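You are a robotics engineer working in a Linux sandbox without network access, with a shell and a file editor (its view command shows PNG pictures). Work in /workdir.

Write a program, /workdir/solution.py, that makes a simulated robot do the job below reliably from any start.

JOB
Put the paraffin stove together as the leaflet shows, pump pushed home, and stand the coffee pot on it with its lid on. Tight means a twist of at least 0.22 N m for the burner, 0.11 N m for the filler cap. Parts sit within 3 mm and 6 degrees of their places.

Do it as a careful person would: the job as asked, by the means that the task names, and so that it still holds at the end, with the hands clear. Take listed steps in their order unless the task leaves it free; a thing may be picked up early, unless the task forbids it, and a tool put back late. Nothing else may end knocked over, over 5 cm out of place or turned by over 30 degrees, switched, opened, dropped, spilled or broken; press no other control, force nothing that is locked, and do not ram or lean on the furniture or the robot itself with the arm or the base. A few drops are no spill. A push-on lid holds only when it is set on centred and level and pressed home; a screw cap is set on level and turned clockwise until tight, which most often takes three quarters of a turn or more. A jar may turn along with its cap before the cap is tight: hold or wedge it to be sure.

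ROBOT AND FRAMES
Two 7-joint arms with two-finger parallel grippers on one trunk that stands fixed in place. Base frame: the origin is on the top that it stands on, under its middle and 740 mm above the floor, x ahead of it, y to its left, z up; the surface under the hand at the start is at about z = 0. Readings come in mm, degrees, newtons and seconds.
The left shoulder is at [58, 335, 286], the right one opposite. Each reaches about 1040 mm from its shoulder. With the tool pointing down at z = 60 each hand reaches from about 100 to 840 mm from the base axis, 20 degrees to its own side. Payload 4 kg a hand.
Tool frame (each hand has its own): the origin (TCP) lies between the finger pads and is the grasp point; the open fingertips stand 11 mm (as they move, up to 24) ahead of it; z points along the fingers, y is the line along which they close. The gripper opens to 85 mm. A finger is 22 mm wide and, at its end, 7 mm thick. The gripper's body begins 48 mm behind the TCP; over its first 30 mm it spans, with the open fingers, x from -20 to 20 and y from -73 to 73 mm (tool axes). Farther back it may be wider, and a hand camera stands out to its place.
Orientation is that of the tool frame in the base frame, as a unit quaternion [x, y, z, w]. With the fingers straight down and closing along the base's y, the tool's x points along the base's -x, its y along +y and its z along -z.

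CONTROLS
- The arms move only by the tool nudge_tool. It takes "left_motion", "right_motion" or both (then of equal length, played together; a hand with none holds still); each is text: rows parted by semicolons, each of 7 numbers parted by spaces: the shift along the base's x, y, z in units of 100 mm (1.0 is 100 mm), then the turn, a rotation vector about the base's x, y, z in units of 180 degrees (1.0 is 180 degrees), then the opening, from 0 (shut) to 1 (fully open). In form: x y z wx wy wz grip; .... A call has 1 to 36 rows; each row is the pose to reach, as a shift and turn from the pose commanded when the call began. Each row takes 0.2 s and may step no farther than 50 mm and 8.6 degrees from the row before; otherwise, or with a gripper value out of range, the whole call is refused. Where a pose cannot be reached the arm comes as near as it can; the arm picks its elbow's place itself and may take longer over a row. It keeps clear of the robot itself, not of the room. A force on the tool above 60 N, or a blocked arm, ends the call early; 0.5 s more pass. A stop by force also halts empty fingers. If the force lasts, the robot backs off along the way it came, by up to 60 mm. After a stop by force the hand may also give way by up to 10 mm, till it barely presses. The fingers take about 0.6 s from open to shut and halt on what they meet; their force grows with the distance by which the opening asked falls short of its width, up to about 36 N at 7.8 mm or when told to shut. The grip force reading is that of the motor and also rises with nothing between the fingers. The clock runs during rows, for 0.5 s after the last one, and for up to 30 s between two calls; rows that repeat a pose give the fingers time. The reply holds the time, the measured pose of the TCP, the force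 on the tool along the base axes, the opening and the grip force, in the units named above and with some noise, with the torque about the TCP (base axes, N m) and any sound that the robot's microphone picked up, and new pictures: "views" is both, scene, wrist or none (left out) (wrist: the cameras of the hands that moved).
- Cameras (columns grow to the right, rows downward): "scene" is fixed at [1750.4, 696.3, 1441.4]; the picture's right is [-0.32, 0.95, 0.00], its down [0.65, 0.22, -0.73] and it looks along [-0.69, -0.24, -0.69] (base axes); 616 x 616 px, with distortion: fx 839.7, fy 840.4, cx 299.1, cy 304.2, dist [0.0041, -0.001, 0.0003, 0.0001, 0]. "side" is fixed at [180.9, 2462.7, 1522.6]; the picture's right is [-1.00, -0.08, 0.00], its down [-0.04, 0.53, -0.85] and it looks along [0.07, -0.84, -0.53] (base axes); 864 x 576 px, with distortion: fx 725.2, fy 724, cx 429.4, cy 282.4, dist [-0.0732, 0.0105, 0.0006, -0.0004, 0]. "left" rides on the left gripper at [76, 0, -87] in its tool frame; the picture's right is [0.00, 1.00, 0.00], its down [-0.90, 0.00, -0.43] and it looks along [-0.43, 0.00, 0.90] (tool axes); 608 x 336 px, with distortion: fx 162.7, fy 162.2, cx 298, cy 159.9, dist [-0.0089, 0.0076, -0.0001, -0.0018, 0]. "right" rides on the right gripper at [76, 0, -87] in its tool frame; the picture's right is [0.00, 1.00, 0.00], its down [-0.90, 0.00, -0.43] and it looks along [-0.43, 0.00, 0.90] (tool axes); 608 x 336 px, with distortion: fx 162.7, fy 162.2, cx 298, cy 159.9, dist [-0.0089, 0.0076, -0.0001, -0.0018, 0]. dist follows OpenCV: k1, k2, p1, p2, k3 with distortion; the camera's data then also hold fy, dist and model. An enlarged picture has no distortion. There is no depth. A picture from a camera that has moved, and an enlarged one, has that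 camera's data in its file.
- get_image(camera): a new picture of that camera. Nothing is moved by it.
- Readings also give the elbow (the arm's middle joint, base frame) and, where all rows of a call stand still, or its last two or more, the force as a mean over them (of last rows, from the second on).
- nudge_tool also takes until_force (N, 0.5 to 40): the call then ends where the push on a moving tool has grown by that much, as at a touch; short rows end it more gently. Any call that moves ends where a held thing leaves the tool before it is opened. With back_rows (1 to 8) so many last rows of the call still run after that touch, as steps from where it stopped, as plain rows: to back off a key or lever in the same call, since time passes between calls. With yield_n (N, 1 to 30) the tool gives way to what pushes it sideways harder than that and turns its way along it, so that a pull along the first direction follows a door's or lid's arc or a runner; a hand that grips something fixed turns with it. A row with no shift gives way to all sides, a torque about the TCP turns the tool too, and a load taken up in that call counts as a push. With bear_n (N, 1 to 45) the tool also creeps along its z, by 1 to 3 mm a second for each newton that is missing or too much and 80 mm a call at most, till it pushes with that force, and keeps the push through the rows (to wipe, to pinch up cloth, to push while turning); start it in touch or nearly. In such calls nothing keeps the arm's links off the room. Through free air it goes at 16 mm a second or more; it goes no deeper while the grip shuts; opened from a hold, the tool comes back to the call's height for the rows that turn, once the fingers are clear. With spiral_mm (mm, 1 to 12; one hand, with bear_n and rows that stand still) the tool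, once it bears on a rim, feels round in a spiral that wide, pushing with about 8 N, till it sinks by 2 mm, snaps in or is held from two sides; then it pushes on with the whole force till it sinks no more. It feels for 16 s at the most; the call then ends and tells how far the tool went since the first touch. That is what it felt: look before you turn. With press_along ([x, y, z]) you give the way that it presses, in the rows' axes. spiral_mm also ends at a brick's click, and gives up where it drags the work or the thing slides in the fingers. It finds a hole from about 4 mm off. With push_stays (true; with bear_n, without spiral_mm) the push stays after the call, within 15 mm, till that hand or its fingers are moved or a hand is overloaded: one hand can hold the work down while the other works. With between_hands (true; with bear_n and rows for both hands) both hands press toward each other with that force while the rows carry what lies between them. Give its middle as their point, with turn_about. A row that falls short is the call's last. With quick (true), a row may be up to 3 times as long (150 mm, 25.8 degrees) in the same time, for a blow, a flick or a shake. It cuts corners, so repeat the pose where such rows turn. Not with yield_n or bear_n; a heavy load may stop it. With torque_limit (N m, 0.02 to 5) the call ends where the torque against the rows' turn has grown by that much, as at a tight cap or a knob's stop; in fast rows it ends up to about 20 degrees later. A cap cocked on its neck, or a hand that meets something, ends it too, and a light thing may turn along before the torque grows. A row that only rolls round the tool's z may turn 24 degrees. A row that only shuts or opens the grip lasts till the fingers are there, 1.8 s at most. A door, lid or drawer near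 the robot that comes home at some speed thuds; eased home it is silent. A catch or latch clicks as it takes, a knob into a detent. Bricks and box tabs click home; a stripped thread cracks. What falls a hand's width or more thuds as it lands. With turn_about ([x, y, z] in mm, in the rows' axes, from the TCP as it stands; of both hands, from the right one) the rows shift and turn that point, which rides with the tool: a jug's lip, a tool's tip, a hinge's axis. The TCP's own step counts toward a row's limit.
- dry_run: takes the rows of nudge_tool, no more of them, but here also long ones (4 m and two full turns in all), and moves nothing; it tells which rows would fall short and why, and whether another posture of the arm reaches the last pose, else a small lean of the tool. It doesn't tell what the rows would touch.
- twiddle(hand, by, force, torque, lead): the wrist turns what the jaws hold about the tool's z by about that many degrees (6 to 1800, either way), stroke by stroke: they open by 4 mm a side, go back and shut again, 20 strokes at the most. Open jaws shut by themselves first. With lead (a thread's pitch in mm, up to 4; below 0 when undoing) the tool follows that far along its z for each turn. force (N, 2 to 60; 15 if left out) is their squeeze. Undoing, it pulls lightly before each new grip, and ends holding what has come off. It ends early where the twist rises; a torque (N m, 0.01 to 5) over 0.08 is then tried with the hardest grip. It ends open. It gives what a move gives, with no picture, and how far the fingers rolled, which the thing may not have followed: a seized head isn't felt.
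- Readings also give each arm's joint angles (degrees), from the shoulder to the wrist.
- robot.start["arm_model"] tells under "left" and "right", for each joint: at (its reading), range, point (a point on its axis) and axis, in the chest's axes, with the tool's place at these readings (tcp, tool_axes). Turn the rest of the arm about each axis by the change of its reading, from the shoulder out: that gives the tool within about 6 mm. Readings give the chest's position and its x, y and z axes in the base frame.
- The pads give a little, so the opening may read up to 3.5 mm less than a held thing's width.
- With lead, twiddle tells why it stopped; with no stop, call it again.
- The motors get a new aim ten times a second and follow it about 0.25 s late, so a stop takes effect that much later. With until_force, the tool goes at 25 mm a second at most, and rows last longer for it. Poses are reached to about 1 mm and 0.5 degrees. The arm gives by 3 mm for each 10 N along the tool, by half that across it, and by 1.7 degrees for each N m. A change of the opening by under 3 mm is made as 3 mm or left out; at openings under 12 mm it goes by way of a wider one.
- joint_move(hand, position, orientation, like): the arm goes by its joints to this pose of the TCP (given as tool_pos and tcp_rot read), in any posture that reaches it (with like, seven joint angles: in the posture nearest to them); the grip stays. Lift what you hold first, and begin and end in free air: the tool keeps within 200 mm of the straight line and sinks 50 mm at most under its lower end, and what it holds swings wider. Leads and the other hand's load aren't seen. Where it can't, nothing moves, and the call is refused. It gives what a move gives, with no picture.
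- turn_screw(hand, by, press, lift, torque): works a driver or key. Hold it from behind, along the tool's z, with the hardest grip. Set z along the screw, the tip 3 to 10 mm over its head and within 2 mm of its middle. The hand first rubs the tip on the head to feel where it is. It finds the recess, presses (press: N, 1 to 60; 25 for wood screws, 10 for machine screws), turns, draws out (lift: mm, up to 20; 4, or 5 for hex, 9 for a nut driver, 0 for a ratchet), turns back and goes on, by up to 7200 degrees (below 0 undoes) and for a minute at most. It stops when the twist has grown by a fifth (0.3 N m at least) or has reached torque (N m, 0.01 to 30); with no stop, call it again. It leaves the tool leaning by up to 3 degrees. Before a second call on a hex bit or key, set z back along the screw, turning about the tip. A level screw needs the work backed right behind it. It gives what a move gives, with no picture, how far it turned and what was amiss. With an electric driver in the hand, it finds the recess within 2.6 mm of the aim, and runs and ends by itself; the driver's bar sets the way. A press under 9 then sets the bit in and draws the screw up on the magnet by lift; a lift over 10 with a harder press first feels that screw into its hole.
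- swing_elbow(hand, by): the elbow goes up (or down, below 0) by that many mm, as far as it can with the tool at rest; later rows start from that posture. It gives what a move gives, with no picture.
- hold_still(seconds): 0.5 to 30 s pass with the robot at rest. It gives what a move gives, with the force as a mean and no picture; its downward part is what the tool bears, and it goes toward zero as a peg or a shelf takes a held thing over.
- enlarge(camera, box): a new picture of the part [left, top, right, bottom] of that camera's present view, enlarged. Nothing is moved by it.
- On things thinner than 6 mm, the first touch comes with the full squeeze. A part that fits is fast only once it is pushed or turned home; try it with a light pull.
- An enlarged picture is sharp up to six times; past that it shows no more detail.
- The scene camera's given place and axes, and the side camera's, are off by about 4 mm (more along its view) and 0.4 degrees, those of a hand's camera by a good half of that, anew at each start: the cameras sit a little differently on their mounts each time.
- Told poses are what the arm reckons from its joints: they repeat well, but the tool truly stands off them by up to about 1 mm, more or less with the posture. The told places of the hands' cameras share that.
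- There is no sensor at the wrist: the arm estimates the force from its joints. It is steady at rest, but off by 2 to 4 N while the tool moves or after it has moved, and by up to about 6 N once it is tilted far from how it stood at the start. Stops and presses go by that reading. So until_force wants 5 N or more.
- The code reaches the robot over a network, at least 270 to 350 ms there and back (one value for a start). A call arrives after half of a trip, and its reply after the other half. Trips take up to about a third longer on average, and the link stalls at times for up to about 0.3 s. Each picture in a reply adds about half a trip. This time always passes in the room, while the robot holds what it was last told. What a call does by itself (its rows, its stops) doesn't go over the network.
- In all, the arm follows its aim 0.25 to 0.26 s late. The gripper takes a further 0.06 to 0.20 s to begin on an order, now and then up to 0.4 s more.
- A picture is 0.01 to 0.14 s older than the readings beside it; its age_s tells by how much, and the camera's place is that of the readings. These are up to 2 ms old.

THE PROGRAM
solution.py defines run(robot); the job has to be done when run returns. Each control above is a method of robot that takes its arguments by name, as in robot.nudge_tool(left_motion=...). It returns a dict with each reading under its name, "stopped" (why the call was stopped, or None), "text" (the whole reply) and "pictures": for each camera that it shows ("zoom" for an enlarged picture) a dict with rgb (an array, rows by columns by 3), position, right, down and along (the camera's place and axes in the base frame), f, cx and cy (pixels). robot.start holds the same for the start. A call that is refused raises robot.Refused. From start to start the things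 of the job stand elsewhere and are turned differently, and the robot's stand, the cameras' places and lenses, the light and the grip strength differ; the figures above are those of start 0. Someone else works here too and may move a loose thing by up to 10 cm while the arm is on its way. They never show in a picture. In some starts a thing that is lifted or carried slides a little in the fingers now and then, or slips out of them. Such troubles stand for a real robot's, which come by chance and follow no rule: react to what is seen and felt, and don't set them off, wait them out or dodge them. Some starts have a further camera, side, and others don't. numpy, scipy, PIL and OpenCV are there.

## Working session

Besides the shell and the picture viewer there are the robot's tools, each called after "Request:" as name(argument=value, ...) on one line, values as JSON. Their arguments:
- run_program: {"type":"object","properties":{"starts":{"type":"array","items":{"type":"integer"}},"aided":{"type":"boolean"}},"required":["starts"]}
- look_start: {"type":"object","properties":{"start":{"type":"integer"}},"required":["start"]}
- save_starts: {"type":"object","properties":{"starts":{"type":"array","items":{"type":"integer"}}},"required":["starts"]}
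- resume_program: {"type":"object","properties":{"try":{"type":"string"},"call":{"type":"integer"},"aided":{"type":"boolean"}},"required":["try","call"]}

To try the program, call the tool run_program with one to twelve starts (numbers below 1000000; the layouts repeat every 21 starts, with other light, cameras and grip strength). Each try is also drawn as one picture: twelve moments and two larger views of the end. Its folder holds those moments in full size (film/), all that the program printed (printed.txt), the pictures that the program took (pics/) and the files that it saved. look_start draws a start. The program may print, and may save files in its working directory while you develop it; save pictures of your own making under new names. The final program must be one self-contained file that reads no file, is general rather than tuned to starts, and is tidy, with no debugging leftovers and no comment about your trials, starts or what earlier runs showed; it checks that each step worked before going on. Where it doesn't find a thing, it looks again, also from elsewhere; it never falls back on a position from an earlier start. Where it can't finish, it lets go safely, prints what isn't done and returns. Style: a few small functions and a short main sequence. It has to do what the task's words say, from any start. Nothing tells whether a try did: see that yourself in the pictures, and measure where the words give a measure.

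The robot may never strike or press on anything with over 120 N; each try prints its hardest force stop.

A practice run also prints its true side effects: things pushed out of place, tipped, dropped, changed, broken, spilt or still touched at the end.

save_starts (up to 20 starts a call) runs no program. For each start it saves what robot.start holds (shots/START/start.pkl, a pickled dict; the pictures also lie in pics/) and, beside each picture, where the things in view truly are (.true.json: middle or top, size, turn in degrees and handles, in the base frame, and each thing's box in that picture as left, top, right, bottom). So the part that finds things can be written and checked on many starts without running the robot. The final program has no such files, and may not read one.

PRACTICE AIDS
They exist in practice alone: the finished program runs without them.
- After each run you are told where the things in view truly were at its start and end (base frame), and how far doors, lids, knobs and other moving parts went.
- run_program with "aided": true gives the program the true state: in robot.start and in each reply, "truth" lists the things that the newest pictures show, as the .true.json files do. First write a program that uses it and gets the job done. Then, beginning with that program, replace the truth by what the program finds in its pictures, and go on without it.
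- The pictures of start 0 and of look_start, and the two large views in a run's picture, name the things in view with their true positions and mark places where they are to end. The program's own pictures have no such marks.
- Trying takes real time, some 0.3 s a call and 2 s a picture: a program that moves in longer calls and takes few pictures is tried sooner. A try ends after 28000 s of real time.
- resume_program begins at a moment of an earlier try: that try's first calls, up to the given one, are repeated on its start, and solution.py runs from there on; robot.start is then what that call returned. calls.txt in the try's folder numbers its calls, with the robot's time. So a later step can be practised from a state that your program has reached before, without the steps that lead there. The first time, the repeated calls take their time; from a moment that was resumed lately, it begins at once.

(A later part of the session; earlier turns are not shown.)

```bash
cd /workdir && cat dev/mk.sh dev/head.py dev/geo.py dev/vision.py dev/motion.py
```

```text
cd /workdir/dev; for f in head geo vision motion parts look find plan manip main; do cat $f.py; echo; echo; done > ../solution.py; cat dbg.py devrun.py $1 >> ../solution.py
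from collections import namedtuple
from contextlib import suppress
from copy import copy
from functools import cache, cached_property
from itertools import compress

import cv2
import numpy as np
from numpy.linalg import inv, norm
from scipy.spatial import ConvexHull, cKDTree
from scipy.spatial.transform import Rotation as Rot

# ---------------------------------------------------------------- geometry

X, Y, Z = np.eye(3)


def unit(v):
    return v / (np.linalg.norm(v, axis=-1, keepdims=True) + 1e-12)


def frame(p=(0, 0, 0), R=np.eye(3)):
    T = np.eye(4)
    T[:3, :3], T[:3, 3] = R, p
    return T


def shift(x=0, y=0, z=0):
    return frame((x, y, z))


def turn(axis, degrees):
    return frame(R=Rot.from_rotvec(unit(np.asarray(axis, float)) * np.radians(degrees)).as_matrix())


def apply(T, points):
    return np.asarray(points, float) @ T[:3, :3].T + T[:3, 3]


def grid(x=0, y=0, z=0, step=2):
    """Shifts in those steps, up to those distances either way."""
    axes = [np.arange(-(reach // step), reach // step + 1) * step for reach in (x, y, z)]
    return np.array([frame(p) for p in np.stack(np.meshgrid(*axes), -1).reshape(-1, 3)])


def turns(axis, reach, step):
    """Turns in those steps, up to that angle either way."""
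    return np.array([turn(axis, angle) for angle in np.arange(-(reach // step), reach // step + 1) * step])


def product(A, B):
    """Each pose of A followed by each of B."""
    return (A[:, None] @ B).reshape(-1, 4, 4)


def exact(T):
    """The pose in full precision, with its axes made square."""
    return frame(T[:3, 3], Rot.from_matrix(T[:3, :3]).as_matrix())


def twisted(T, v):
    """T after a small shift v[:3] and turn v[3:] (radians) in its own axes."""
    return T @ frame(v[:3], Rot.from_rotvec(v[3:]).as_matrix())


def between(A, B, fraction):
    swing = Rot.from_matrix(B[:3, :3] @ A[:3, :3].T).as_rotvec()
    return frame(A[:3, 3] + fraction * (B[:3, 3] - A[:3, 3]), Rot.from_rotvec(fraction * swing).as_matrix() @ A[:3, :3])


def apart(A, B):
    """Distance (mm) and angle (degrees) between two poses."""
    return norm(A[:3, 3] - B[:3, 3]), np.degrees(Rot.from_matrix(A[:3, :3].T @ B[:3, :3]).magnitude())


def tilt(T):
    """Degrees by which the z axis of a pose (or of each of an array of poses) is off the vertical."""
    return np.degrees(np.arccos(np.minimum(1, np.abs(T[..., 2, 2]))))


def lathe(*profile, n=32):
    """Corners of a round body from its (radius, height) pairs."""
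    a = np.arange(n) * 2 * np.pi / n
    return np.vstack([np.c_[r * np.cos(a), r * np.sin(a), np.full(n, z)] for r, z in profile])


def box(x0, x1, y0, y1, z0, z1):
    return np.array([(x, y, z) for x in (x0, x1) for y in (y0, y1) for z in (z0, z1)], float)


def plate(outline, thickness):
    return np.array([(x, y, z) for x, z in outline for y in (-thickness / 2, thickness / 2)], float)


def rod(a, b, r0, r1=None):
    a, b = np.asarray(a, float), np.asarray(b, float)
    R = Rot.align_vectors([b - a], [Z])[0].as_matrix()
    return apply(frame(a, R), lathe((r0, 0), (r1 or r0, np.linalg.norm(b - a)), n=12))


def oblong(x0, x1, y0, y1, z):
    return np.array([(x0, y0, z), (x1, y0, z), (x1, y1, z), (x0, y1, z)], float)


def surface_points(a, b, c):
    n = int(max(norm(b - a), norm(c - a), norm(c - b)) / 4) + 1
    i, j = np.triu_indices(n + 1)
    return a + np.outer(i / n, b - a) + np.outer(1 - j / n, c - a)


def thinned(points, cell):
    return points[np.unique(np.floor(points / cell), axis=0, return_index=True)[1]]


class Shape:
    """A thing made of convex pieces; loops are further edges on upward faces (holes, rims)."""

    def __init__(self, pieces, loops=(), step=1.5, symmetric=False):
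        self.pieces, self.loops, self.planes, edges = list(pieces), list(loops), [], []
        for corners in pieces:
            hull = ConvexHull(corners)
            self.planes.append(np.unique(hull.equations.round(4), axis=0))
            normals = hull.equations[:, :3]
            for i, (face, others) in enumerate(zip(hull.simplices, hull.neighbors)):
                for k, j in enumerate(others):
                    if j > i and normals[i] @ normals[j] < 0.9999:
                        edges.append((*corners[np.delete(face, k)], normals[i], normals[j]))
        for loop in loops:
            up = unit(np.cross(loop, np.roll(loop, -1, 0)).sum(0))
            edges += [(a, b, up, 0 * up) for a, b in zip(loop, np.roll(loop, -1, 0))]
        a, b, n1, n2 = np.array(edges).transpose(1, 0, 2)
        length = np.linalg.norm(b - a, axis=1)
        count = np.maximum(1, np.rint(length / step)).astype(int)
        of = np.repeat(np.arange(len(a)), count)
        along = np.concatenate([(np.arange(c) + 0.5) / c for c in count])[:, None]
        self.points, self.tangents = a[of] + along * (b - a)[of], unit(b - a)[of]
        self.n1, self.n2, self.length = n1[of], n2[of], (length / count)[of]
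        self.crease = (self.n1 * self.n2).sum(1) < 0.6
        self.corners = np.vstack(pieces)
        low, high = self.corners.min(0), self.corners.max(0)
        self.middle, self.radius, self.symmetric, self.samples = (low + high) / 2, norm(high - low) / 2, symmetric, {}
        self.flip = frame(self.middle) @ turn(X, 180) @ frame(-self.middle)
        self.marks = np.array([low, high, low * [1, 0, 0] + high * [0, 1, 1]]) * ([0, 0, 1] if symmetric else 1)

    @cached_property
    def skin(self):
        """Points all over the surface."""
        return thinned(np.vstack([surface_points(*piece[face]) for piece in self.pieces for face in ConvexHull(piece).simplices]), 4)

    def joined(self, other, *poses):
        """This shape together with another one in each of the poses."""
        return Shape(self.pieces + [apply(pose, piece) for pose in poses for piece in other.pieces],
                     self.loops + [apply(pose, loop) for pose in poses for loop in other.loops])

    def hides(self, eye, points):
        """Which points lie behind or within the shape, seen from the eye (all in its own frame)."""
        hidden = np.zeros(len(points), bool)
        for planes in self.planes:
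            start = planes[:, :3] @ eye + planes[:, 3] + 0.15
            rate = (points - eye) @ planes[:, :3].T
            t = -start / np.where(np.abs(rate) < 1e-9, 1e-9, rate)
            enter = np.where(rate <= -1e-9, t, 0).max(1)
            hidden |= enter < np.minimum(1, np.where(rate > -1e-9, t, 1).min(1))
        return hidden

    def edges(self, eye):
        """Indices of the edge points that the eye sees, and which of them are on an outline."""
        ray = unit(eye - self.points)
        f1, f2 = (ray * self.n1).sum(1), (ray * self.n2).sum(1)
        outline = f1 * f2 < 0
        index = np.flatnonzero(outline | (self.crease & (np.maximum(f1, f2) > 0.1)))
        index = index[~self.hides(eye, self.points[index])]
        return index, outline[index]

    def sample(self, key, eye, count):
        """Indices of that many points spread over the edges that the eye sees; they are kept for eyes of the same key."""
        if (key, count) not in self.samples:
            index, outline = self.edges(eye)
            weight = np.cumsum(self.length[index] * np.where(outline, 1, 0.5))
            self.samples[key, count] = index[np.searchsorted(weight, (np.arange(count) + 0.5) / count * weight[-1])]
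        return self.samples[key, count]

    def lying(self, tip):
        """Its pose on a table when it is tipped by that rotation vector (degrees)."""
        return shift(z=max(0, -apply(turn(tip, norm(tip)), self.corners)[:, 2].min())) @ turn(tip, norm(tip))

    def grounded(self, pose):
        """The pose laid exactly on the table, where one side of the tipped shape very nearly lies on it."""
        sides = ConvexHull(apply(pose, self.corners)).equations[:, :3]
        lowest, middle = sides[sides[:, 2].argmin()], frame(apply(pose, self.middle))
        level = middle @ frame(R=Rot.align_vectors([-Z], [lowest])[0].as_matrix()) @ inv(middle) @ pose
        level = shift(z=-apply(level, self.corners)[:, 2].min()) @ level
        return level if tilt(pose) > 20 and lowest[2] < -0.99 and abs((level - pose)[2] @ [*self.middle, 1]) < 2.5 else pose
# ---------------------------------------------------------------- fitting shapes to pictures

class View:
    """An enlarged picture from a hand's camera; mount is that camera's correction (shared, 4 x 4)."""

    def __init__(self, picture, mount):
        axes = np.c_[picture["right"], picture["down"], picture["along"]]
        self.told = frame(picture["position"], Rot.from_matrix(axes).as_matrix())
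        self.mount, self.f, self.centre = mount, picture["f"], np.array([picture["cx"], picture["cy"]])
        self.rgb, self.size = picture["rgb"], np.array(picture["rgb"].shape[1::-1])
        self.lab = cv2.GaussianBlur(cv2.cvtColor(np.float32(self.rgb) / 255, cv2.COLOR_RGB2Lab), (0, 0), 0.7)
        self.blockers, self.overlooked = [], []

    @property
    def pose(self):
        return self.told @ self.mount

    def project(self, points):
        local = apply(inv(self.pose), points)
        return self.centre + self.f * local[..., :2] / np.maximum(local[..., 2:], 1)

    def within(self, pixels, margin=3):
        return ((pixels > margin) & (pixels < self.size - 1 - margin)).all(-1)

    def open_pixels(self):
        """A mask of the pixels that lie inside the picture's border and away from the pieces that are to be overlooked."""
        mask = np.zeros(self.size[::-1], np.uint8)
        mask[2:-2, 2:-2] = 1
        for piece in self.overlooked:
            cv2.fillConvexPoly(mask, cv2.convexHull(np.int32(self.project(piece).clip(-1e4, 1e4))), 0)
        return cv2.erode(mask, np.ones((11, 11)))

    def clear(self, points):
        """Which points are in the picture and not behind something known."""
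        clear = self.within(self.project(points))
        for shape, pose in self.blockers:
            clear[clear] = ~shape.hides(apply(inv(pose), self.pose[:3, 3]), apply(inv(pose), points[clear]))
        return clear


def pick_from(image, pixels):
    """Interpolated values of an image at an array (n, m, 2) of pixels."""
    return cv2.remap(image, np.float32(pixels), None, cv2.INTER_LINEAR, borderMode=cv2.BORDER_REPLICATE)


class Trace:
    """The edge points of a shape in one view, and the picture's edges near each of them."""

    def __init__(self, shape, pose, view, reach):
        eye = apply(inv(pose), view.pose[:3, 3])
        index, outline = shape.edges(eye)
        keep = view.clear(apply(pose, shape.points[index]))
        index, outline = index[keep], outline[keep]
        self.view, self.local = view, shape.points[index]
        world = apply(pose, self.local)
        self.pixels = view.project(world)
        self.scale = view.f / max(30, apply(inv(view.pose), pose[:3, 3])[2])
        step = view.project(apply(pose, self.local + 0.1 * shape.tangents[index])) - self.pixels
        self.tangent = unit(step)
        self.normal = self.tangent[:, ::-1] * [1, -1]
        self.weight = shape.length[index] * norm(step, axis=1) * 10 / self.scale * np.where(outline, 1, 0.5)
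        self.offsets = self.strength = np.zeros((0, 1))
        if len(index):
            self.find_edges(int(reach * self.scale) + 3)

    def find_edges(self, half):
        s = np.arange(-half, half + 1.0)
        line = self.pixels[:, None] + s[:, None] * self.normal[:, None]
        lab = sum(pick_from(self.view.lab, line + k * self.tangent[:, None]) for k in (-2, -1, 0, 1, 2)) / 5
        g = norm(lab[:, 2:] - lab[:, :-2], axis=2) / 2
        before, here, after = g[:, :-2], g[:, 1:-1], g[:, 2:]
        peak = (here > before) & (here >= after)
        self.offsets = s[2:-2] + 0.5 * (before - after) / np.minimum(before - 2 * here + after, -1e-6) * peak
        self.strength = peak * here ** 2 / (here ** 2 + 1.5 ** 2) * (0.7 + 0.3 * here / (here + 5))

    def residuals(self, pose, sigma):
        """Distance (px) from each point to the edges near it, and how well each is matched (0 to 1)."""
        moved = ((self.view.project(apply(pose, self.local)) - self.pixels) * self.normal).sum(1)
        gap = self.offsets - moved[:, None]
        near = self.strength * np.exp(-0.5 * (gap / max(0.8, sigma * self.scale)) ** 2)
        return (near * gap).sum(1) / (near.sum(1) + 1e-9), near.max(1)

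    def slopes(self, pose):
        """How the points move along their normals with a twist of the shape, and of the camera."""
        camera = self.view.pose
        p = apply(inv(camera) @ pose, self.local)
        g = np.c_[self.normal, -(self.normal * p[:, :2]).sum(1) / p[:, 2]] * self.view.f / p[:, 2:]
        h = g @ camera[:3, :3].T @ pose[:3, :3]
        return np.c_[h, np.cross(self.local, h)], -np.c_[g, np.cross(p, g)]


def refine(shape, pose, views, spread, reach=2.0, about=None, mount=None, play=0):
    """Fits a pose to the views; spread is how far (mm, degrees) each of its six freedoms may be off, in its own axes
    or in those of the pose "about". With mount, that camera correction is fitted as well, within about play mm.
    Gives the pose and the share of its edges that were found."""
    spread = np.r_[spread, np.multiply([1, 1, 1, 0.1, 0.1, 0.1], play)]
    axes = np.eye(12)
    if about is not None:
        own = inv(about) @ pose
        axes[:3, :3] = axes[3:6, 3:6] = own[:3, :3]
        axes[:3, 3:6] = np.cross(own[:3, 3], own[:3, :3].T).T
    axes /= (spread * np.tile([1, 1, 1] + [np.pi / 180] * 3, 2) + 1e-5)[:, None]
    prior, total = axes.T @ axes, np.zeros(12)
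    for start, end in ((reach / 2, reach / 4), (reach / 4, 0.2)):
        traces = [t for t in (Trace(shape, pose, view, 2.5 * start) for view in views) if len(t.local)]
        for sigma in np.geomspace(start, end, 8):
            H, b = prior, -prior @ total
            for trace in traces:
                gap, match = trace.residuals(pose, sigma)
                J = np.hstack(trace.slopes(pose))
                w = trace.weight * match / (match + 0.2) / (3 * trace.scale * max(sigma, 0.3)) ** 2
                H, b = H + J.T @ (J * w[:, None]), b + J.T @ (w * gap)
            step = np.linalg.solve(H, b)
            total += step
            pose = twisted(pose, step[:6])
            if mount is not None:
                mount[:] = twisted(mount, step[6:])
    found = sum(t.weight @ t.residuals(pose, 0.4)[1] for t in traces)
    return pose, found / (sum(t.weight.sum() for t in traces) + 10)


def edge_maps(view, blur):
    """For each of eight directions, how clear an edge runs that way within blur pixels of each pixel."""
    lab = cv2.GaussianBlur(view.lab, (0, 0), max(0.3, blur / 4))
    gx, gy = (cv2.Sobel(lab, cv2.CV_32F, dx, 1 - dx) / 8 for dx in (1, 0))
    xx, yy, xy = (gx * gx).sum(2), (gy * gy).sum(2), (gx * gy).sum(2)
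< truncated lines 321-492 >
...lf.held.shape.skin), 14)
            local = np.vstack([local, np.c_[skin, np.full(len(skin), 5)]])
        elbow, wrist, poses = self.forward(postures)
        arm = [wrist + f * (elbow - wrist) for f in (0.2, 0.4, 0.6, 0.8, 1)]
        arm += [elbow + f * (self.shoulder - elbow) for f in (0.15, 0.3, 0.45, 0.6)]
        centres = local[:, :3] @ poses[:, :3, :3].transpose(0, 2, 1) + poses[:, None, :3, 3]
        return np.concatenate([centres, np.stack(arm, 1)], 1), np.r_[local[:, 3], np.full(len(arm), 52)]

    def body_points(self, *tools):
        """Points round the arm as it stands now, or with its tool in each of the given poses."""
        centres, radii = self.spheres(self.inverse(np.array(tools)) if tools else self.posture[None], self.opening, True)
        radii = np.where(radii > 45, LINK_ROOM, radii)
        return ball_points(np.vstack([part for c in centres for part in (np.c_[c, radii], chain(c[-1], self.shoulder, LINK_ROOM, 5))]))

    def outline(self):
        """The arm's links, as far as they block a view."""
        (elbow,), (wrist,), (pose,) = self.forward(self.posture[None])
        joints = [self.shoulder * [1, 1, 0], self.shoulder, elbow, wrist, apply(pose, -130 * Z)]
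        return Shape([rod(a, b, 48) for a, b in zip(joints, joints[1:])], step=500)

    def clearance(self, postures, obstacles, opening=None, load=False):
        """The least gap (mm, up to 40) to the obstacles and the wall in each posture; below 0 where it meets the table."""
        centres, radii = self.spheres(postures, self.opening if opening is None else opening, load)
        gaps = np.empty(centres.shape[:2])
        for group in (radii < 15, radii >= 15):
            gaps[:, group] = obstacles.query(centres[:, group], distance_upper_bound=radii[group].max() + 40)[0]
        if self.cell.wall is not None:
            gaps = np.minimum(gaps, self.cell.wall[2] - centres[..., :2] @ self.cell.wall[:2])
        height = centres[..., 2] - radii
        gaps = np.minimum(gaps - radii, np.where(radii > 4, height, np.where(height < 0.5, -1, 40)))
        return np.minimum(gaps.min(1), 40)

    def raised(self, posture, height):
        """The posture with the tool at least this high, as far as the arm allows."""
        _, (wrist,), (pose,) = self.forward(posture[None])
        x, y, z = wrist - self.shoulder
        z = min(620, z + max(0, height - pose[2, 3]))
        scale = min(1, np.sqrt(max((self.upper + self.fore - 25) ** 2 - z * z, 1)) / np.hypot(x, y))
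        result = self.inverse((frame(self.shoulder + [scale * x, scale * y, z] - wrist) @ pose)[None])[0]
        if np.abs(result - posture)[[4, 6]].max() > 100:
            result[4:] = posture[4:]
        return np.clip(result, *JOINT_LIMITS.T)

    def route(self, goal):
        """Postures along a clear way from the present one to the goal, or None."""
        obstacles = self.cell.obstacles(extra=self.other.body_points())
        start, ends = self.posture, np.array([self.posture, goal])
        at_ends, places = self.clearance(ends, obstacles, load=True), self.forward(ends)[2][:, :3, 3]

        def clear(corners, wanted=12):
            postures = sweep(corners, [2, 2, 2, 2, 3.5, 3.5, 8])
            from_ends = norm(self.forward(postures)[2][:, None, :3, 3] - places, axis=2)
            near_ends = (at_ends - 1 - (wanted < 20) * at_ends.clip(0) / 3 + wanted * from_ends / 200).min(1)
            return (self.clearance(postures, obstacles, load=True) >= np.minimum(wanted, near_ends)).all()

        ways = [[start, goal]] + [[start, self.raised(start, z), self.raised(goal, z), goal] for z in (160, 230, 300, 370, 440, 520)]
        return next((way for wanted in (30, 15) for way in ways if clear(way, wanted)), None) or explore(start, goal, self.trail[:-9:-1], clear)


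def sweep(corners, steps):
    """Postures along straight lines between the given ones, no further apart than the steps."""
    lines = [np.linspace(a, b, int(np.abs((b - a) / steps).max()) + 2)[1:] for a, b in zip(corners, corners[1:])]
    return np.vstack([corners[0], *lines])


def explore(start, goal, trail, clear):
    """A way between two postures, or None: trees of random steps grow from the goal and from the trail that led to the start."""
    trees, random, weights = ([[start]], [[goal]]), np.random.default_rng(0), [1, 1, 0, 1, 0.5, 0.5, 0.2]
    for posture in trail:
        if clear([trees[0][-1][-1], posture]):
            trees[0].append(trees[0][-1] + [posture])
    for i in range(1500):
        tree, other = trees[i % 2], trees[1 - i % 2]
        aim = random.uniform((-120, -30, 0, 30, -80, 15, -160), (120, 60, 0, 135, 80, 110, 160))
        if i % 4 > 1:
            aim = np.clip(random.normal(tree[random.integers(len(tree))][-1], (25, 15, 0, 15, 25, 25, 40)), *0.97 * JOINT_LIMITS.T)
        branch = min(tree, key=lambda way: norm((way[-1] - aim) * weights))
        tip = branch[-1] + (aim - branch[-1]) * min(1, random.uniform(5, 50) / norm((aim - branch[-1]) * weights))
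        if clear([branch[-1], tip]):
            tree.append(branch + [tip])
            nearest = min(other, key=lambda way: norm((way[-1] - tip) * weights))
            if clear([tip, nearest[-1]]):
                return shortened((branch + [tip] + nearest[::-1])[::-1 if i % 2 else 1], clear)
    return None


def shortened(way, clear):
    """The way without the corners that can be cut."""
    if len(way) < 3:
        return way
    return way[:1] + shortened(way[next((k for k in range(len(way) - 1, 1, -1) if clear([way[0], way[k]])), 1):], clear)


class Hand(Arm):
    """An arm's moves, its gripper and its camera. Its duty (parked, watching, holding) lasts until it moves."""

    def __init__(self, cell, side):
        super().__init__(cell, side)
        picture = cell.reading["pictures"][side]
        self.mount, self.duty, self.aim, self.grip = np.eye(4), None, self.pose, FULL
        self.camera = inv(self.pose) @ View(picture, self.mount).told
        self.f, self.centre, self.size = picture["f"], np.array([picture["cx"], picture["cy"]]), np.array(picture["rgb"].shape[1::-1])

    def command(self, control, **arguments):
        """Any call that moves this hand. Gives why it was stopped, or None."""
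        stopped = self.cell.call(control, **arguments)["stopped"]
        self.duty, self.aim = None, self.pose
        if self.held:
            self.held.pose = self.pose @ self.in_hand
            if self.opening < max(0.5 * self.width, self.width - 8):
                thing, self.held = self.held, None
                thing.lost = thing.dropped = True
                raise Failed(f"the {thing.kind} slipped out of the fingers")
        return stopped

    def play(self, poses, **options):
        """One call of rows. Gives why it was stopped, or None."""
        here = self.aim
        rows = [(*(T[:3, 3] - here[:3, 3]) / 100, *Rot.from_matrix(T[:3, :3] @ here[:3, :3].T).as_rotvec() / np.pi, self.grip / FULL) for T in poses]
        options[f"{self.side}_motion"] = "; ".join(" ".join(f"{v:.5f}" for v in row) for row in rows)
        stopped = self.command("nudge_tool", **options)
        if not stopped and "bear_n" not in options:
            self.aim = poses[-1]
        return stopped

    def move(self, goal, step=30, **options):
        """A straight move, with rows of about that many mm. Gives why it was stopped, or None."""
        distance, angle = apart(self.aim, goal)
        count = min(36, int(max(distance / step, angle / 6)) + 1)
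        return self.play([between(self.aim, goal, (i + 1) / count) for i in range(count)], **options)

    def settle(self, goal, step=30):
        """A straight move in free air."""
        for _ in range(3):
            if self.move(goal, step):
                raise self.snagged(goal, "was stopped on its way")
            distance, angle = apart(self.pose, goal)
            if distance < 1.2 and angle < 0.8:
                return
            self.aim = self.pose
        if distance > 3 or angle > 2:
            raise self.snagged(goal, "didn't get where it should")

    def swing(self, start, goal, splits=3):
        """A move by the joints; where the robot refuses it, two shorter ones. Gives whether it got there."""
        (pose,), middle = self.forward(goal[None])[2], (start + goal) / 2
        try:
            stopped = self.command("joint_move", hand=self.side, position=pose[:3, 3].tolist(), like=(goal * self.signs).tolist(),
                                   orientation=Rot.from_matrix(pose[:3, :3]).as_quat().tolist())
        except self.cell.robot.Refused:
            log("   refused", start.round(), goal.round())  # dev
            return splits > 0 and self.swing(start, middle, splits - 1) and self.swing(middle, goal, splits - 1)
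        if stopped:
            raise self.snagged(pose, "was stopped on its way")
        self.aim = pose
        return True

    def take_posture(self, goal):
        """Goes to a posture by a clear way. Gives whether it got there."""
        way = self.route(goal)
        if way is None:
            return False
        corners = way[:1] + [after for before, after in zip(way, way[1:]) if np.abs(after - before).max() > 0.3]
        postures = sweep(corners, [50, 40, 60, 50, 70, 60, 170])
        self.trail += corners
        return all(self.swing(*pair) for pair in zip(postures, postures[1:]))

    def travel(self, goal):
        if not self.take_posture(self.inverse(goal[None])[0]):
            raise self.snagged(goal, "found no clear way")

        if opening != self.grip:
            self.grip = opening
            self.play([self.aim])

    def park(self, insist=True):
        """Takes the hand high up and outward, as far aside as the wall allows; the other one first, if need be."""
        if self.duty == "parked":
            return
        bearings = range(0 if self.cell.wall is None else 60, -31, -15)
        postures = np.array([(self.outward * bearing, -5, 0, 60, 0, 105, 0) for bearing in bearings], float)
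        roomy = self.clearance(postures, self.cell.obstacles(), FULL, load=True) >= 39
        if any(self.take_posture(posture) for posture in postures[roomy][:2]):
            self.duty = "parked"
        elif insist:
            self.other.park(False)
            self.park(False)
        else:
            raise Failed(f"the {self.side} arm found no way aside")

    def picture(self, middle=0, part=1):
        """That part of the camera's picture (by its width) round a pixel."""
        half = self.size / 2 * np.clip(part, 1 / 6, 1)
        middle = np.clip(middle, half, self.size - half)
        reply = self.cell.call("enlarge", camera=self.side, box=[int(v) for v in (*(middle - half), *(middle + half))])
        view = View(reply["pictures"]["zoom"], self.mount)
        for hand in self.cell.hands:
            fingers = finger_shape(round(hand.opening))
            view.blockers += [(fingers, hand.pose), (hand.outline(), np.eye(4))]
            view.overlooked += [apply(hand.pose, piece) for piece in fingers.pieces if hand is self]
        return view

    def pixels_of(self, points):
        """Where the points lie in the camera's picture, and the pixels to a mm there."""
        local = apply(inv(self.pose @ self.camera @ self.mount), points)
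        scale = self.f / np.maximum(local[:, 2:], 30)
        return self.centre + scale * local[:, :2], scale

    def zoom(self, points, margin=8):
        """An enlarged picture that holds the points, with a margin in mm."""
        pixels, scale = self.pixels_of(points)
        low, high = (pixels - margin * scale).min(0), (pixels + margin * scale).max(0)
        return self.picture((low + high) / 2, ((high - low) / self.size).max())

    def mosaic(self, points):
        """Pictures with about one pixel to a mm that hold as many of the points as are in view."""
        pixels, scale = self.pixels_of(points)
        pixels, part = pixels[((pixels > 0) & (pixels < self.size * [1, 0.75])).all(1)], np.clip(np.median(scale), 1 / 6, 1)
        tiles, counts = np.unique((pixels - pixels.min(0)) // (part * self.size), axis=0, return_counts=True)
        return [self.picture(pixels.min(0) + (tile + 0.5) * part * self.size, part) for tile in tiles[counts > counts.max() / 5]]

    def go_see(self, point, distance, slant, seen=(), ignored=(), across=0 * X, busy=None):
        """Points the camera at a point from about slant degrees off the vertical, unlike the views already seen and
        square to the direction across. It keeps out of the other arm's way, or of the points that are busy."""
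        aims = apply(self.camera, np.outer([distance, 1.5 * distance], unit(np.array([0, -0.28, 1]))))
        poses = product(frame(point) @ product(SPINS, turns(Y, 60, 10)), np.array([turn(Y, -5) @ DOWN @ frame(-aim) for aim in aims]))
        postures, cameras = self.inverse(poses), poses @ self.camera
        rays = unit(cameras[:, :3, 3] - point)
        cost = self.strain(postures) + np.abs(np.degrees(np.arccos(rays[:, 2])) - slant) / 12 + tilt(poses) / 60
        cost += np.abs(postures - self.posture).max(1) / 200 + 8 * (rays @ across) ** 2 + np.resize([0, 2], len(poses))
        for view in seen:
            cost += np.maximum(0, 2 * cameras[:, :3, 0] @ view.told[:3, 0]) + 3 * np.exp((rays @ unit(view.told[:3, 3] - point) - 1) / 0.1)
        arm = self.other.body_points()
        sight = point + rays[:, None] * np.arange(35, distance, 10)[:, None]
        cost += 6 * (self.cell.obstacles(*ignored, extra=arm).query(sight, distance_upper_bound=20)[0].min(1) < 14)
        cost[self.clearance(postures, self.cell.obstacles(extra=arm if busy is None else busy), load=True) < 25] = np.inf
        return any(self.take_posture(postures[i]) for i in np.argsort(cost)[:4] if np.isfinite(cost[i]))


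class Cell:
    """The robot's latest readings and what is known of the things around it."""

    def __init__(self, robot):
        self.robot, self.reading = robot, dict(robot.start)
        self.things, self.table, self.wall = [], None, None
        self.hands = [Hand(self, side) for side in ("left", "right")]
        trunk = [chain((0, 0, 20), (0, 0, 100), 55, 4), chain((-40, 0, 110), (50, 0, 110), 35, 4), chain((0, 0, 100), (-100, 0, 820), 30, 30)]
        trunk += [chain(hand.shoulder * [1, 1, 0], hand.shoulder, LINK_ROOM, 12) for hand in self.hands]
        self.trunk = ball_points(np.vstack(trunk))

    def call(self, control, **arguments):
        reply = getattr(self.robot, control)(**arguments)
        self.reading.update(reply)
        return reply

    def the(self, kind):
        return next(thing for thing in self.things if thing.kind == kind)

    def obstacles(self, *ignored, extra=None):
        ignored += tuple(hand.held for hand in self.hands)
        clouds = [apply(t.pose, t.shape.skin) for t in self.things if t not in ignored and not t.lost]
        return cKDTree(np.vstack([self.trunk, *clouds] + ([] if extra is None else [extra])))
```

```bash
cd /workdir && cat dev/parts.py dev/look.py dev/find.py
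```

```text
# ---------------------------------------------------------------- the stove's parts (mm)

SOCKETS = [turn(Z, angle) @ shift(91.1) for angle in (60, 180, 300)]
FILLER_STUD = shift(-24, -46)
SPINS = np.array([turn(Z, angle) for angle in range(0, 360, 15)])
TUBE = shift(z=38) @ turn(Y, 90)


def tank_shape():
    """The pump's tube points along x."""
    body = lathe((75.3, 5.4), (82.3, 21.1), (82.3, 46.5), (76.4, 60.8), (58, 70), (10, 77), n=48)
    centre = [lathe((8.7, 70), (8.7, 90.3)), lathe((5, 90.3), (5, 102.5), (4, 103.5), n=16)]
    filler = [lathe((11, 65), (11, 77.5)), lathe((5, 77.5), (5, 87), (4, 88), n=16)]
    pieces = [body, *centre, *(apply(FILLER_STUD, piece) for piece in filler), apply(TUBE, lathe((11.1, 70), (11.1, 94.3)))]
    pieces += [apply(socket, box(-8.3, 8.3, -5.3, 5.3, 2.3, 57.9)) for socket in SOCKETS]
    return Shape(pieces, [apply(TUBE, lathe((10, 94.31))), *(apply(socket, oblong(-6.6, 6.6, -3.5, 3.5, 57.9)) for socket in SOCKETS)])


def turned_shape(*profiles, rims=(), step=1):
    """A round thing, from the profiles of its pieces and the (radius, height) of further rims."""
    sides = 48 if max(profiles[0])[0] > 50 else 32
    return Shape([lathe(*profile, n=sides) for profile in profiles], [lathe(rim)[::1 if rim[1] else -1] for rim in rims], step, symmetric=True)


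def pump_shape():
    """From the leather at the origin along z to the knob."""
    return turned_shape([(6.9, 0), (6.9, 10.4)], [(2.4, 10.4), (2.4, 78.5)], [(4.7, 50.6), (6.9, 56.6), (6.9, 67)],
                        [(11.4, 67), (11.4, 74.5)], [(8.3, 78.5), (9.8, 80), (9.8, 94.5), (8.3, 96)])


def burner_shape():
    return turned_shape([(10.3, 0), (10.3, 15)], [(23.5, 35.7), (23.5, 43.8)], [(23.5, 43.8), (23.5, 50)],
                        [(7, 40), (7, 55.8), (5.6, 58)], rims=[(21.5, 50)])


def leg_shape():
    """The foot is at the origin and the arm points along -x."""
    return Shape([plate([(-4.8, 0), (4.8, 0), (4.8, 164), (-1.9, 164), (-4.8, 159)], 3.8),
                  plate([(-55.9, 148.7), (-55.9, 156.2), (0, 156.2), (0, 145.6)], 3.4),
                  plate([(-11.4, 146.3), (-4.6, 138.8), (0, 150), (-11.4, 150)], 3.0),
                  plate([(-6.8, 156), (-1.9, 163.8), (0, 156)], 3.0)], step=1)


def pot_shape():
    """The handle points along x."""
    handle = [(44, 0, 76.1), (86.3, 0, 78.6), (93.6, 0, 45.7), (87.9, 0, 33.5), (58, 0, 23.7)]
    spout = [((-58, 0, 30), 9.3), ((-77.2, 0, 47.7), 7.4), ((-83, 0, 73), 5.4), ((-95.5, 0, 88.4), 4.3)]
    pieces = [lathe((55.2, 0), (60.6, 3.5), (60.6, 37), (40.4, 90), n=48)]
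    pieces += [rod(a, b, 5) for a, b in zip(handle, handle[1:])] + [rod(a, b, ra, rb) for (a, ra), (b, rb) in zip(spout, spout[1:])]
    return Shape(pieces)


def lid_shape():
    return turned_shape([(38, 0), (38, 9.5)], [(44.1, 9.5), (44.1, 11), (30, 18), (8, 23)], [(4.5, 20), (4.5, 30)],
                        [(11, 30), (11, 37.9), (7.9, 41)])


def stand_shape():
    return Shape([box(-39.7, 39.7, -74.8, 74.8, 0, 10.3)] + [box(14.5, 34.5, y - 8.5, y + 8.5, 10.3, 44.5) for y in (-50, 0, 50)])


LEG_PLACES = [shift(23.9, y, 18) @ turn(Y, -3) for y in (-50, 0, 50)]
HOLDERS = {"leg stand": ("leg", LEG_PLACES), "pump rest": ("pump", [shift(-47, 0, 20) @ turn(Y, 90)])}
IN_HOLDERS = [kind for kind, _ in HOLDERS.values()]
ON_THE_TABLE = ["tank", "pot", "ring", "leg stand", "lid", "pump rest", "peg", "spirit cup", "large cap", "filler cap", "burner", "small cap"]
CAPS = {"filler cap": 27, "spirit cup": 50.5, "small cap": 22, "large cap": 39.3}
TUMBLES = {"pump": [86 * X], "burner": [68 * X, 90 * X, 0 * X], "leg": [-71 * Y, 90 * Y, 90 * X, -90 * X],
           **{kind: [0 * X, 90 * X, 180 * X] for kind in CAPS}}
SHAPES = {
    "tank": tank_shape(), "pump": pump_shape(), "burner": burner_shape(), "leg": leg_shape(), "pot": pot_shape(), "lid": lid_shape(),
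    "filler cap": turned_shape([(13.3, 0), (13.55, 9), (13.55, 17.2), (5, 18)], rims=[(5.5, 0)]),
    "spirit cup": turned_shape([(25.2, 0), (25.2, 13.7)], rims=[(22.3, 13.7), (5.4, 0)]),
    "small cap": turned_shape([(11, 0), (11, 19), (10, 20.1)], rims=[(10, 20.11), (8, 0)]),
    "large cap": turned_shape([(19.6, 0), (19.6, 22.5), (18, 26.2), (3, 28)], rims=[(16.5, 0)]),
    "ring": turned_shape([(80.3, 0), (80.3, 8), (78.3, 10)], rims=[(36, 10)], step=1.5),
    "peg": turned_shape([(27.2, 0), (27.2, 10.2)], [(4.5, 10.2), (4.5, 22)]),
    "leg stand": stand_shape(),
    "pump rest": Shape([box(-50, 50, -20, 20, 0, 5)]),
    "leaflet": Shape([np.vstack([oblong(-210, 210, -97, -95, 0), oblong(-210, 210, 46, 48, 265)])], step=6),
    "table": Shape([box(-700, 700, -440, 440, -1, 0)], step=15),
}


class Thing:
    """Something on the table or on the stove. It is lost while its pose is only a guess."""

    def __init__(self, kind, pose=None):
        self.kind, self.shape, self.lost, self.dropped = kind, SHAPES[kind], pose is None, False
        self.rest_at(self.tumbles[0] if self.lost else pose)

    def rest_at(self, pose):
        self.pose, self.level, self.rest = pose, pose[2, 3], pose

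    def missed(self):
        self.lost = True
        return Failed(f"the {self.kind} is not where it was")

    @property
    def corners(self):
        return apply(self.pose, self.shape.corners)

    @property
    def middle(self):
        return apply(self.pose, self.shape.middle)

    @property
    def tumbles(self):
        """The poses in which it may come to lie on the table, apart from its turn about the vertical."""
        return [self.shape.lying(tip) for tip in TUMBLES.get(self.kind, [0 * X])]

    @property
    def next_rest(self):
        """How it is to be put down next: upright if it can stand, but on its side first if it lay upside down."""
        if self.kind in IN_HOLDERS:
            return max(self.tumbles, key=lambda rest: rest[2, :3] @ self.rest[2, :3])
        return self.shape.lying(90 * X * (self.rest[2, 2] < -0.5))

    def variants(self, pose):
        """The poses in which the thing is the same as in this one."""
        level = turn(Z, np.degrees(np.arctan2(pose[2, 1], pose[2, 0])) * (tilt(pose) > 20))
        return pose @ level @ SPINS if self.shape.symmetric else pose[None]
# ---------------------------------------------------------------- keeping track of things

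SEEN, FOUND, SURE = 0.28, 0.34, 0.45
STANDING, LYING, FREE = (3, 3, 0.5, 0, 0, 3), (2, 2, 1, 2, 2, 3), (3, 3, 3, 4, 4, 4)
HELD, HELD_FLAT = (4, 1, 3, 1, 5, 1), (4, 0, 3, 0, 5, 0)


def among_things(cell, thing, views):
    """The views, with the other things as what may hide this one."""
    views = [copy(view) for view in views]
    for view in views:
        others = [t for t in cell.things if t is not thing and not t.lost and view.within(view.project(t.corners), -30).any()]
        view.blockers = view.blockers + [(t.shape, t.pose) for t in others]
    return views


def locate(cell, thing, views, guess, moves, spread, about):
    """Fits the thing to the views, from the guess and from the best of its moves, which lie about 2 mm apart.
    The moves and the spread are in the axes of the pose "about". Gives its score, or 0 if it isn't seen."""
    views = among_things(cell, thing, views)
    starts = [guess] + search(thing.shape, about @ moves @ inv(about) @ guess, views, 2, 3)
    if thing.dropped and thing.kind in CAPS and all(hand.held is not thing for hand in cell.hands):
        starts += [pose @ thing.shape.flip for pose in starts]
    fits = [refine(thing.shape, pose, views, spread, 3, about) for pose in starts]
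    pose, score = max(fits, key=lambda fit: fit[1] + 0.02 * (fit is fits[0]))
    log(f"   located {thing.kind} {score:.2f} {show(pose)} moved {show(inv(thing.pose) @ pose)}", np.round([f[1] for f in fits], 2))  # dev
    keep(thing.kind, views, [(thing.shape, pose)])  # dev
    if score < SEEN:
        return 0
    thing.pose = pose
    return score


def recheck(cell, thing, views):
    """Finds a thing close to where it stood. Gives whether it is there."""
    upright = tilt(thing.pose) < 1
    turnable = not (upright and thing.shape.symmetric)
    spread = np.multiply(STANDING if upright else LYING, [1, 1, 1, 1, 1, turnable])
    guess = shift(z=thing.level - thing.pose[2, 3]) @ thing.pose
    score = locate(cell, thing, views, guess, product(grid(14, 14), turns(Z, 12 * turnable, 2)), spread, frame(thing.middle))
    thing.pose = thing.shape.grounded(thing.pose)
    return score > 0


def look_in_hand(hand, views):
    """Finds how the held thing has slid and turned between the pads; the first view is the hand's own. Gives whether it is seen."""
    thing, tool, before = hand.held, views[0].pose @ inv(hand.camera @ hand.mount), hand.held.pose
    guess, spread = (tool @ hand.as_taken, HELD_FLAT) if thing.kind == "leg" and hand.width < 6 else (before, HELD)
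    moves = product(grid(x=14, z=14), turns(Y, 24, 1.5 if thing.kind in IN_HOLDERS else 4))
    score = locate(hand.cell, thing, views, guess, moves, spread, tool)
    if score < FOUND:
        moves = product(grid(18, 4, 30), product(turns(X, 12, 4), turns(Y, 32, 4)))
        score = locate(hand.cell, thing, views, thing.pose, moves, FREE, tool)
    hand.in_hand = inv(hand.pose) @ thing.pose
    if max(apart(inv(hand.pose) @ before @ inv(hand.in_hand), np.eye(4))) > 10:
        raise Failed(f"the {thing.kind} has slid in the fingers")
    return score > 0


def calibrate(hand, lookouts):
    """Finds how the camera truly sits on the hand, from views of the tank from near and far."""
    cell, tank, views = hand.cell, hand.cell.the("tank"), []
    hand.other.park()
    for slant in (35, 35, 35, 10):
        if hand.go_see(tank.middle, 290, slant, views, [tank]):
            views.append(hand.zoom(tank.corners))
    views += [view for some in lookouts for view in some if view.mount is hand.mount and view.clear(tank.corners).any()]
    views, fits = among_things(cell, tank, views), []
    for start in grid(4, 4, step=4):
        hand.mount[:], pose = start, tank.pose
        for reach in (5, 2):
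            pose, score = refine(tank.shape, pose, views, (3, 3, 0, 0, 0, 2), reach, mount=hand.mount, play=3)
        fits.append((score, pose, hand.mount.copy()))
    score, tank.pose, hand.mount[:] = max(fits, key=lambda fit: fit[0])
    log("   fits", np.round([f[0] for f in fits], 2))  # dev
    log("   mount", show(hand.mount), "tank", show(tank.pose), round(score, 2), len(views))  # dev
    keep("cal", views[:4], [(tank.shape, tank.pose)])  # dev


def watch(hand, thing, base, point, busy=None):
    """Views of the thing from this hand and, from the side, from the other. With both, the base is found anew and
    each camera's view is brought into line with it."""
    cell, other, points = hand.cell, hand.other, np.vstack([thing.corners, point])
    if other.duty != "watching" and not other.go_see(point, 260, 55, (), [thing, base], unit(np.cross(Z, hand.pose[:3, 1])), busy):
        return [hand.zoom(points)]
    other.duty = "watching"
    pairs = [[h.zoom(points), h.zoom(base.corners)] for h in (hand, other)]
    if not recheck(cell, base, sum(pairs, [])):
        raise base.missed()
    for pair in pairs:
        pair[0].mount = pair[1].mount = pair[0].mount.copy()
        refine(base.shape, base.pose, among_things(cell, base, pair), np.zeros(6), mount=pair[0].mount, play=0.7)
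    return [pair[0] for pair in pairs]
# ---------------------------------------------------------------- finding things

Fit = namedtuple("Fit", "score pose marks lookout")
LOOKOUTS = [(-40, 0, 0, 75, 0, 105, 0), (-15, 15, 0, 45, 0, 100, 0), (5, -5, 0, 60, 0, 105, 0)]
SWINGS = (0, 35, -20, 60, 18)


def look_round(cell, swing):
    """Views of the table from high up: for each lookout the whole picture, then enlarged parts of it."""
    lookouts, ground = [], (shift(500) @ grid(580, 860, step=20))[:, :3, 3]
    for hand in cell.hands:
        hand.take_posture(hand.raised(hand.posture, 500))
        hand.set_grip(0 if hand.held else FULL)
    for hand in cell.hands:
        hand.other.park()
        for bearing, *joints in LOOKOUTS:
            posture = np.array([hand.outward * (bearing + swing), *joints])
            room = hand.clearance(posture[None], cell.obstacles(extra=hand.other.body_points()), load=True)
            if room > 20 and hand.take_posture(posture):
                eye = (hand.pose @ hand.camera)[:3, 3]
                lookouts.append([hand.picture()] + hand.mosaic(ground[norm((ground - eye)[:, :2], axis=1) < 0.9 * eye[2]]))
    return lookouts


def placings(shape, rest, places, slack):
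    """The resting pose in all turns about the vertical, with the shape's middle over each of the places."""
    count = 1 if shape.symmetric and tilt(rest) < 5 else int(4 * shape.radius / slack)
    rest = frame(apply(rest, shape.middle) * [-1, -1, 0]) @ rest
    return product(np.float32(places), np.float32([turn(Z, 360 * i / count) @ rest for i in range(count)]))


def ranked(fits, tolerance):
    """The poses of unlike fits, in the order of the votes that they get from the lookouts."""
    fits, tally = sorted(fits, key=lambda fit: fit.score), []
    while fits:
        alike = [norm(fit.marks - fits[-1].marks, axis=1).max() < tolerance for fit in fits]
        votes = {fit.lookout: max(0, fit.score - 0.25) for fit in compress(fits, alike)}
        tally.append((sum(votes.values()), fits[-1].pose))
        fits = list(compress(fits, np.logical_not(alike)))
    log("   votes", np.sort([v for v, _ in tally])[::-1][:4].round(2))  # dev
    return [pose for votes, pose in sorted(tally, key=lambda entry: -entry[0]) if votes > 0.1]


def detect(cell, shape, rests, lookouts, near=0 * X, within=np.inf):
    """The poses in which the shape seems to lie on the table within that distance of a point, the likeliest first."""
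    slack, fits = 0.8 * shape.radius ** 0.5, []
    places = cell.table @ grid(700, 440, step=slack) if cell.table is not None else shift(300) @ grid(600, 600, step=slack)
    places = places[norm(places[:, :2, 3] - near[:2], axis=1) < within]
    known = [apply(t.pose, piece) for t in cell.things if not t.lost and t.kind != "ring" for piece in t.shape.pieces]
    if cell.table is not None and shape.radius < 200:
        rim = apply(cell.table, oblong(-700, 700, -440, 440, 0))
        known += [piece for a, b in zip(rim, np.roll(rim, 1, 0)) for piece in np.linspace([a, (29 * a + b) / 30], [(a + 29 * b) / 30, b], 30)]
    for number, views in enumerate(lookouts):
        views = among_things(cell, None, views)
        for view in views:
            view.overlooked = view.overlooked + known
        for rest in rests:
            in_sight = np.any([view.clear(places[:, :3, 3] + apply(rest, shape.middle)[2] * Z) for view in views], 0)
            spread = (slack, slack, 0, 0, 0, 8) if tilt(rest) < 5 else (slack, slack, 3, 8, 8, 8)
            for pose in search(shape, placings(shape, rest, places[in_sight], slack), views, slack, 3) if in_sight.any() else ():
                pose, score = refine(shape, exact(pose), views, spread, 1.5 * slack, frame(apply(pose, shape.middle)))
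                fits.append(Fit(score, pose, apply(pose, shape.marks), number))
    DBG[:] = fits  # dev
    return ranked(fits, 12 + slack)


def look_closely(cell, thing, guess):
    """Checks and sharpens what was seen from afar. Gives the score and the pose."""
    thing.pose, thing.lost, views = guess, False, []
    about = frame(thing.middle) @ turn(Z, np.degrees(np.arctan2(guess[1, 2], guess[0, 2])))
    for hand in sorted(cell.hands, key=lambda hand: (bool(hand.held), abs(norm((hand.shoulder - thing.middle)[:2]) - 450))):
        for slant in (15, 40)[len(views):]:
            hand.other.park()
            if hand.go_see(thing.middle, 190 + thing.shape.radius, slant, views, [thing]):
                views.append(hand.zoom(thing.corners, 20))
    if tilt(guess) < 1:
        moves, spread = product(grid(12, 12), turns(Z, 0 if thing.shape.symmetric else 180, 2.5)), (3, 3, 0, 0, 0, 3)
    else:
        moves, spread = product(grid(12, 12, 12), product(turns(Z, 15, 5), turns(Y, 20, 5))), FREE
    return locate(cell, thing, views, guess, moves, spread, about) if views else 0, thing.shape.grounded(thing.pose)


def confirm(cell, thing, guesses):
    """Settles on the best of the guesses for a thing, by close looks; without any good one it stays lost."""
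    best = (0, thing.pose)
    for guess in guesses:
        if best[0] < SURE:
            best = max(best, look_closely(cell, thing, guess), key=lambda option: option[0])
    thing.lost = best[0] < FOUND
    if not thing.lost:
        thing.rest_at(best[1])


def find_room(cell, pictures):
    """Finds the table and the leaflet; the wall stands behind the table's edge on the leaflet's side."""
    for cell.table in detect(cell, SHAPES["table"], [np.eye(4)], pictures)[:1]:
        for pose in detect(cell, SHAPES["leaflet"], [np.eye(4)], pictures)[:1]:
            cell.things.insert(0, Thing("leaflet", pose))
            back = cell.table[:3, 1] * np.sign((inv(cell.table) @ pose)[1, 3])
            cell.wall = np.r_[back[:2], back @ cell.table[:3, 3] + 450]
            log("table", show(cell.table), "leaflet", show(pose), "wall", cell.wall)  # dev
            return True
    cell.table = None
    return False


def find_things(cell, things, lookouts, anyhow, within):
    """Looks for the things within that distance of where they last were: as they were set down and, if dropped or
    with anyhow, as they may have tumbled. The big ones are placed roughly before a hand goes near."""
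    def guesses(thing):
        log("detect", thing.kind)  # dev
        rests = [thing.rest] + (thing.tumbles if thing.dropped or anyhow else [])
        return detect(cell, thing.shape, rests, lookouts, thing.middle, within)[:3]

    rough = {}
    for thing in things:
        if thing.shape.radius > 100 and (poses := guesses(thing)):
            rough[thing], thing.pose, thing.lost = poses, poses[0], False
    for hand in cell.hands if cell.the("tank") in rough else ():
        calibrate(hand, lookouts)
    for thing in things:
        confirm(cell, thing, rough.get(thing) or guesses(thing))


def find_lost(cell, within=280):
    """Looks nearby and then all over the table, from other lookouts each time, until nothing is lost."""
    for swing in SWINGS:
        if lost := [thing for thing in cell.things if thing.lost]:
            lookouts = look_round(cell, swing if cell.wall is not None else -abs(swing) / 3)
            if cell.table is not None or find_room(cell, [views[:1] for views in lookouts]):
                find_things(cell, lost, [views[1:] for views in lookouts], swing != 0, np.inf if swing else within)
    if lost := [thing.kind for thing in cell.things if thing.lost]:
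        raise Failed(f"not found: {', '.join(lost)}")


def survey(cell):
    """Finds everything on the table, the big things first."""
    cell.things = [Thing(kind) for kind in ON_THE_TABLE]
    for holder, (kind, places) in HOLDERS.items():
        cell.the(holder).shape = SHAPES[holder].joined(SHAPES[kind], *places)
    find_lost(cell, np.inf)
    for holder, (kind, places) in HOLDERS.items():
        cell.the(holder).shape = SHAPES[holder]
        cell.things += [Thing(kind, cell.the(holder).pose @ place) for place in places]
DBG = []  # dev
```

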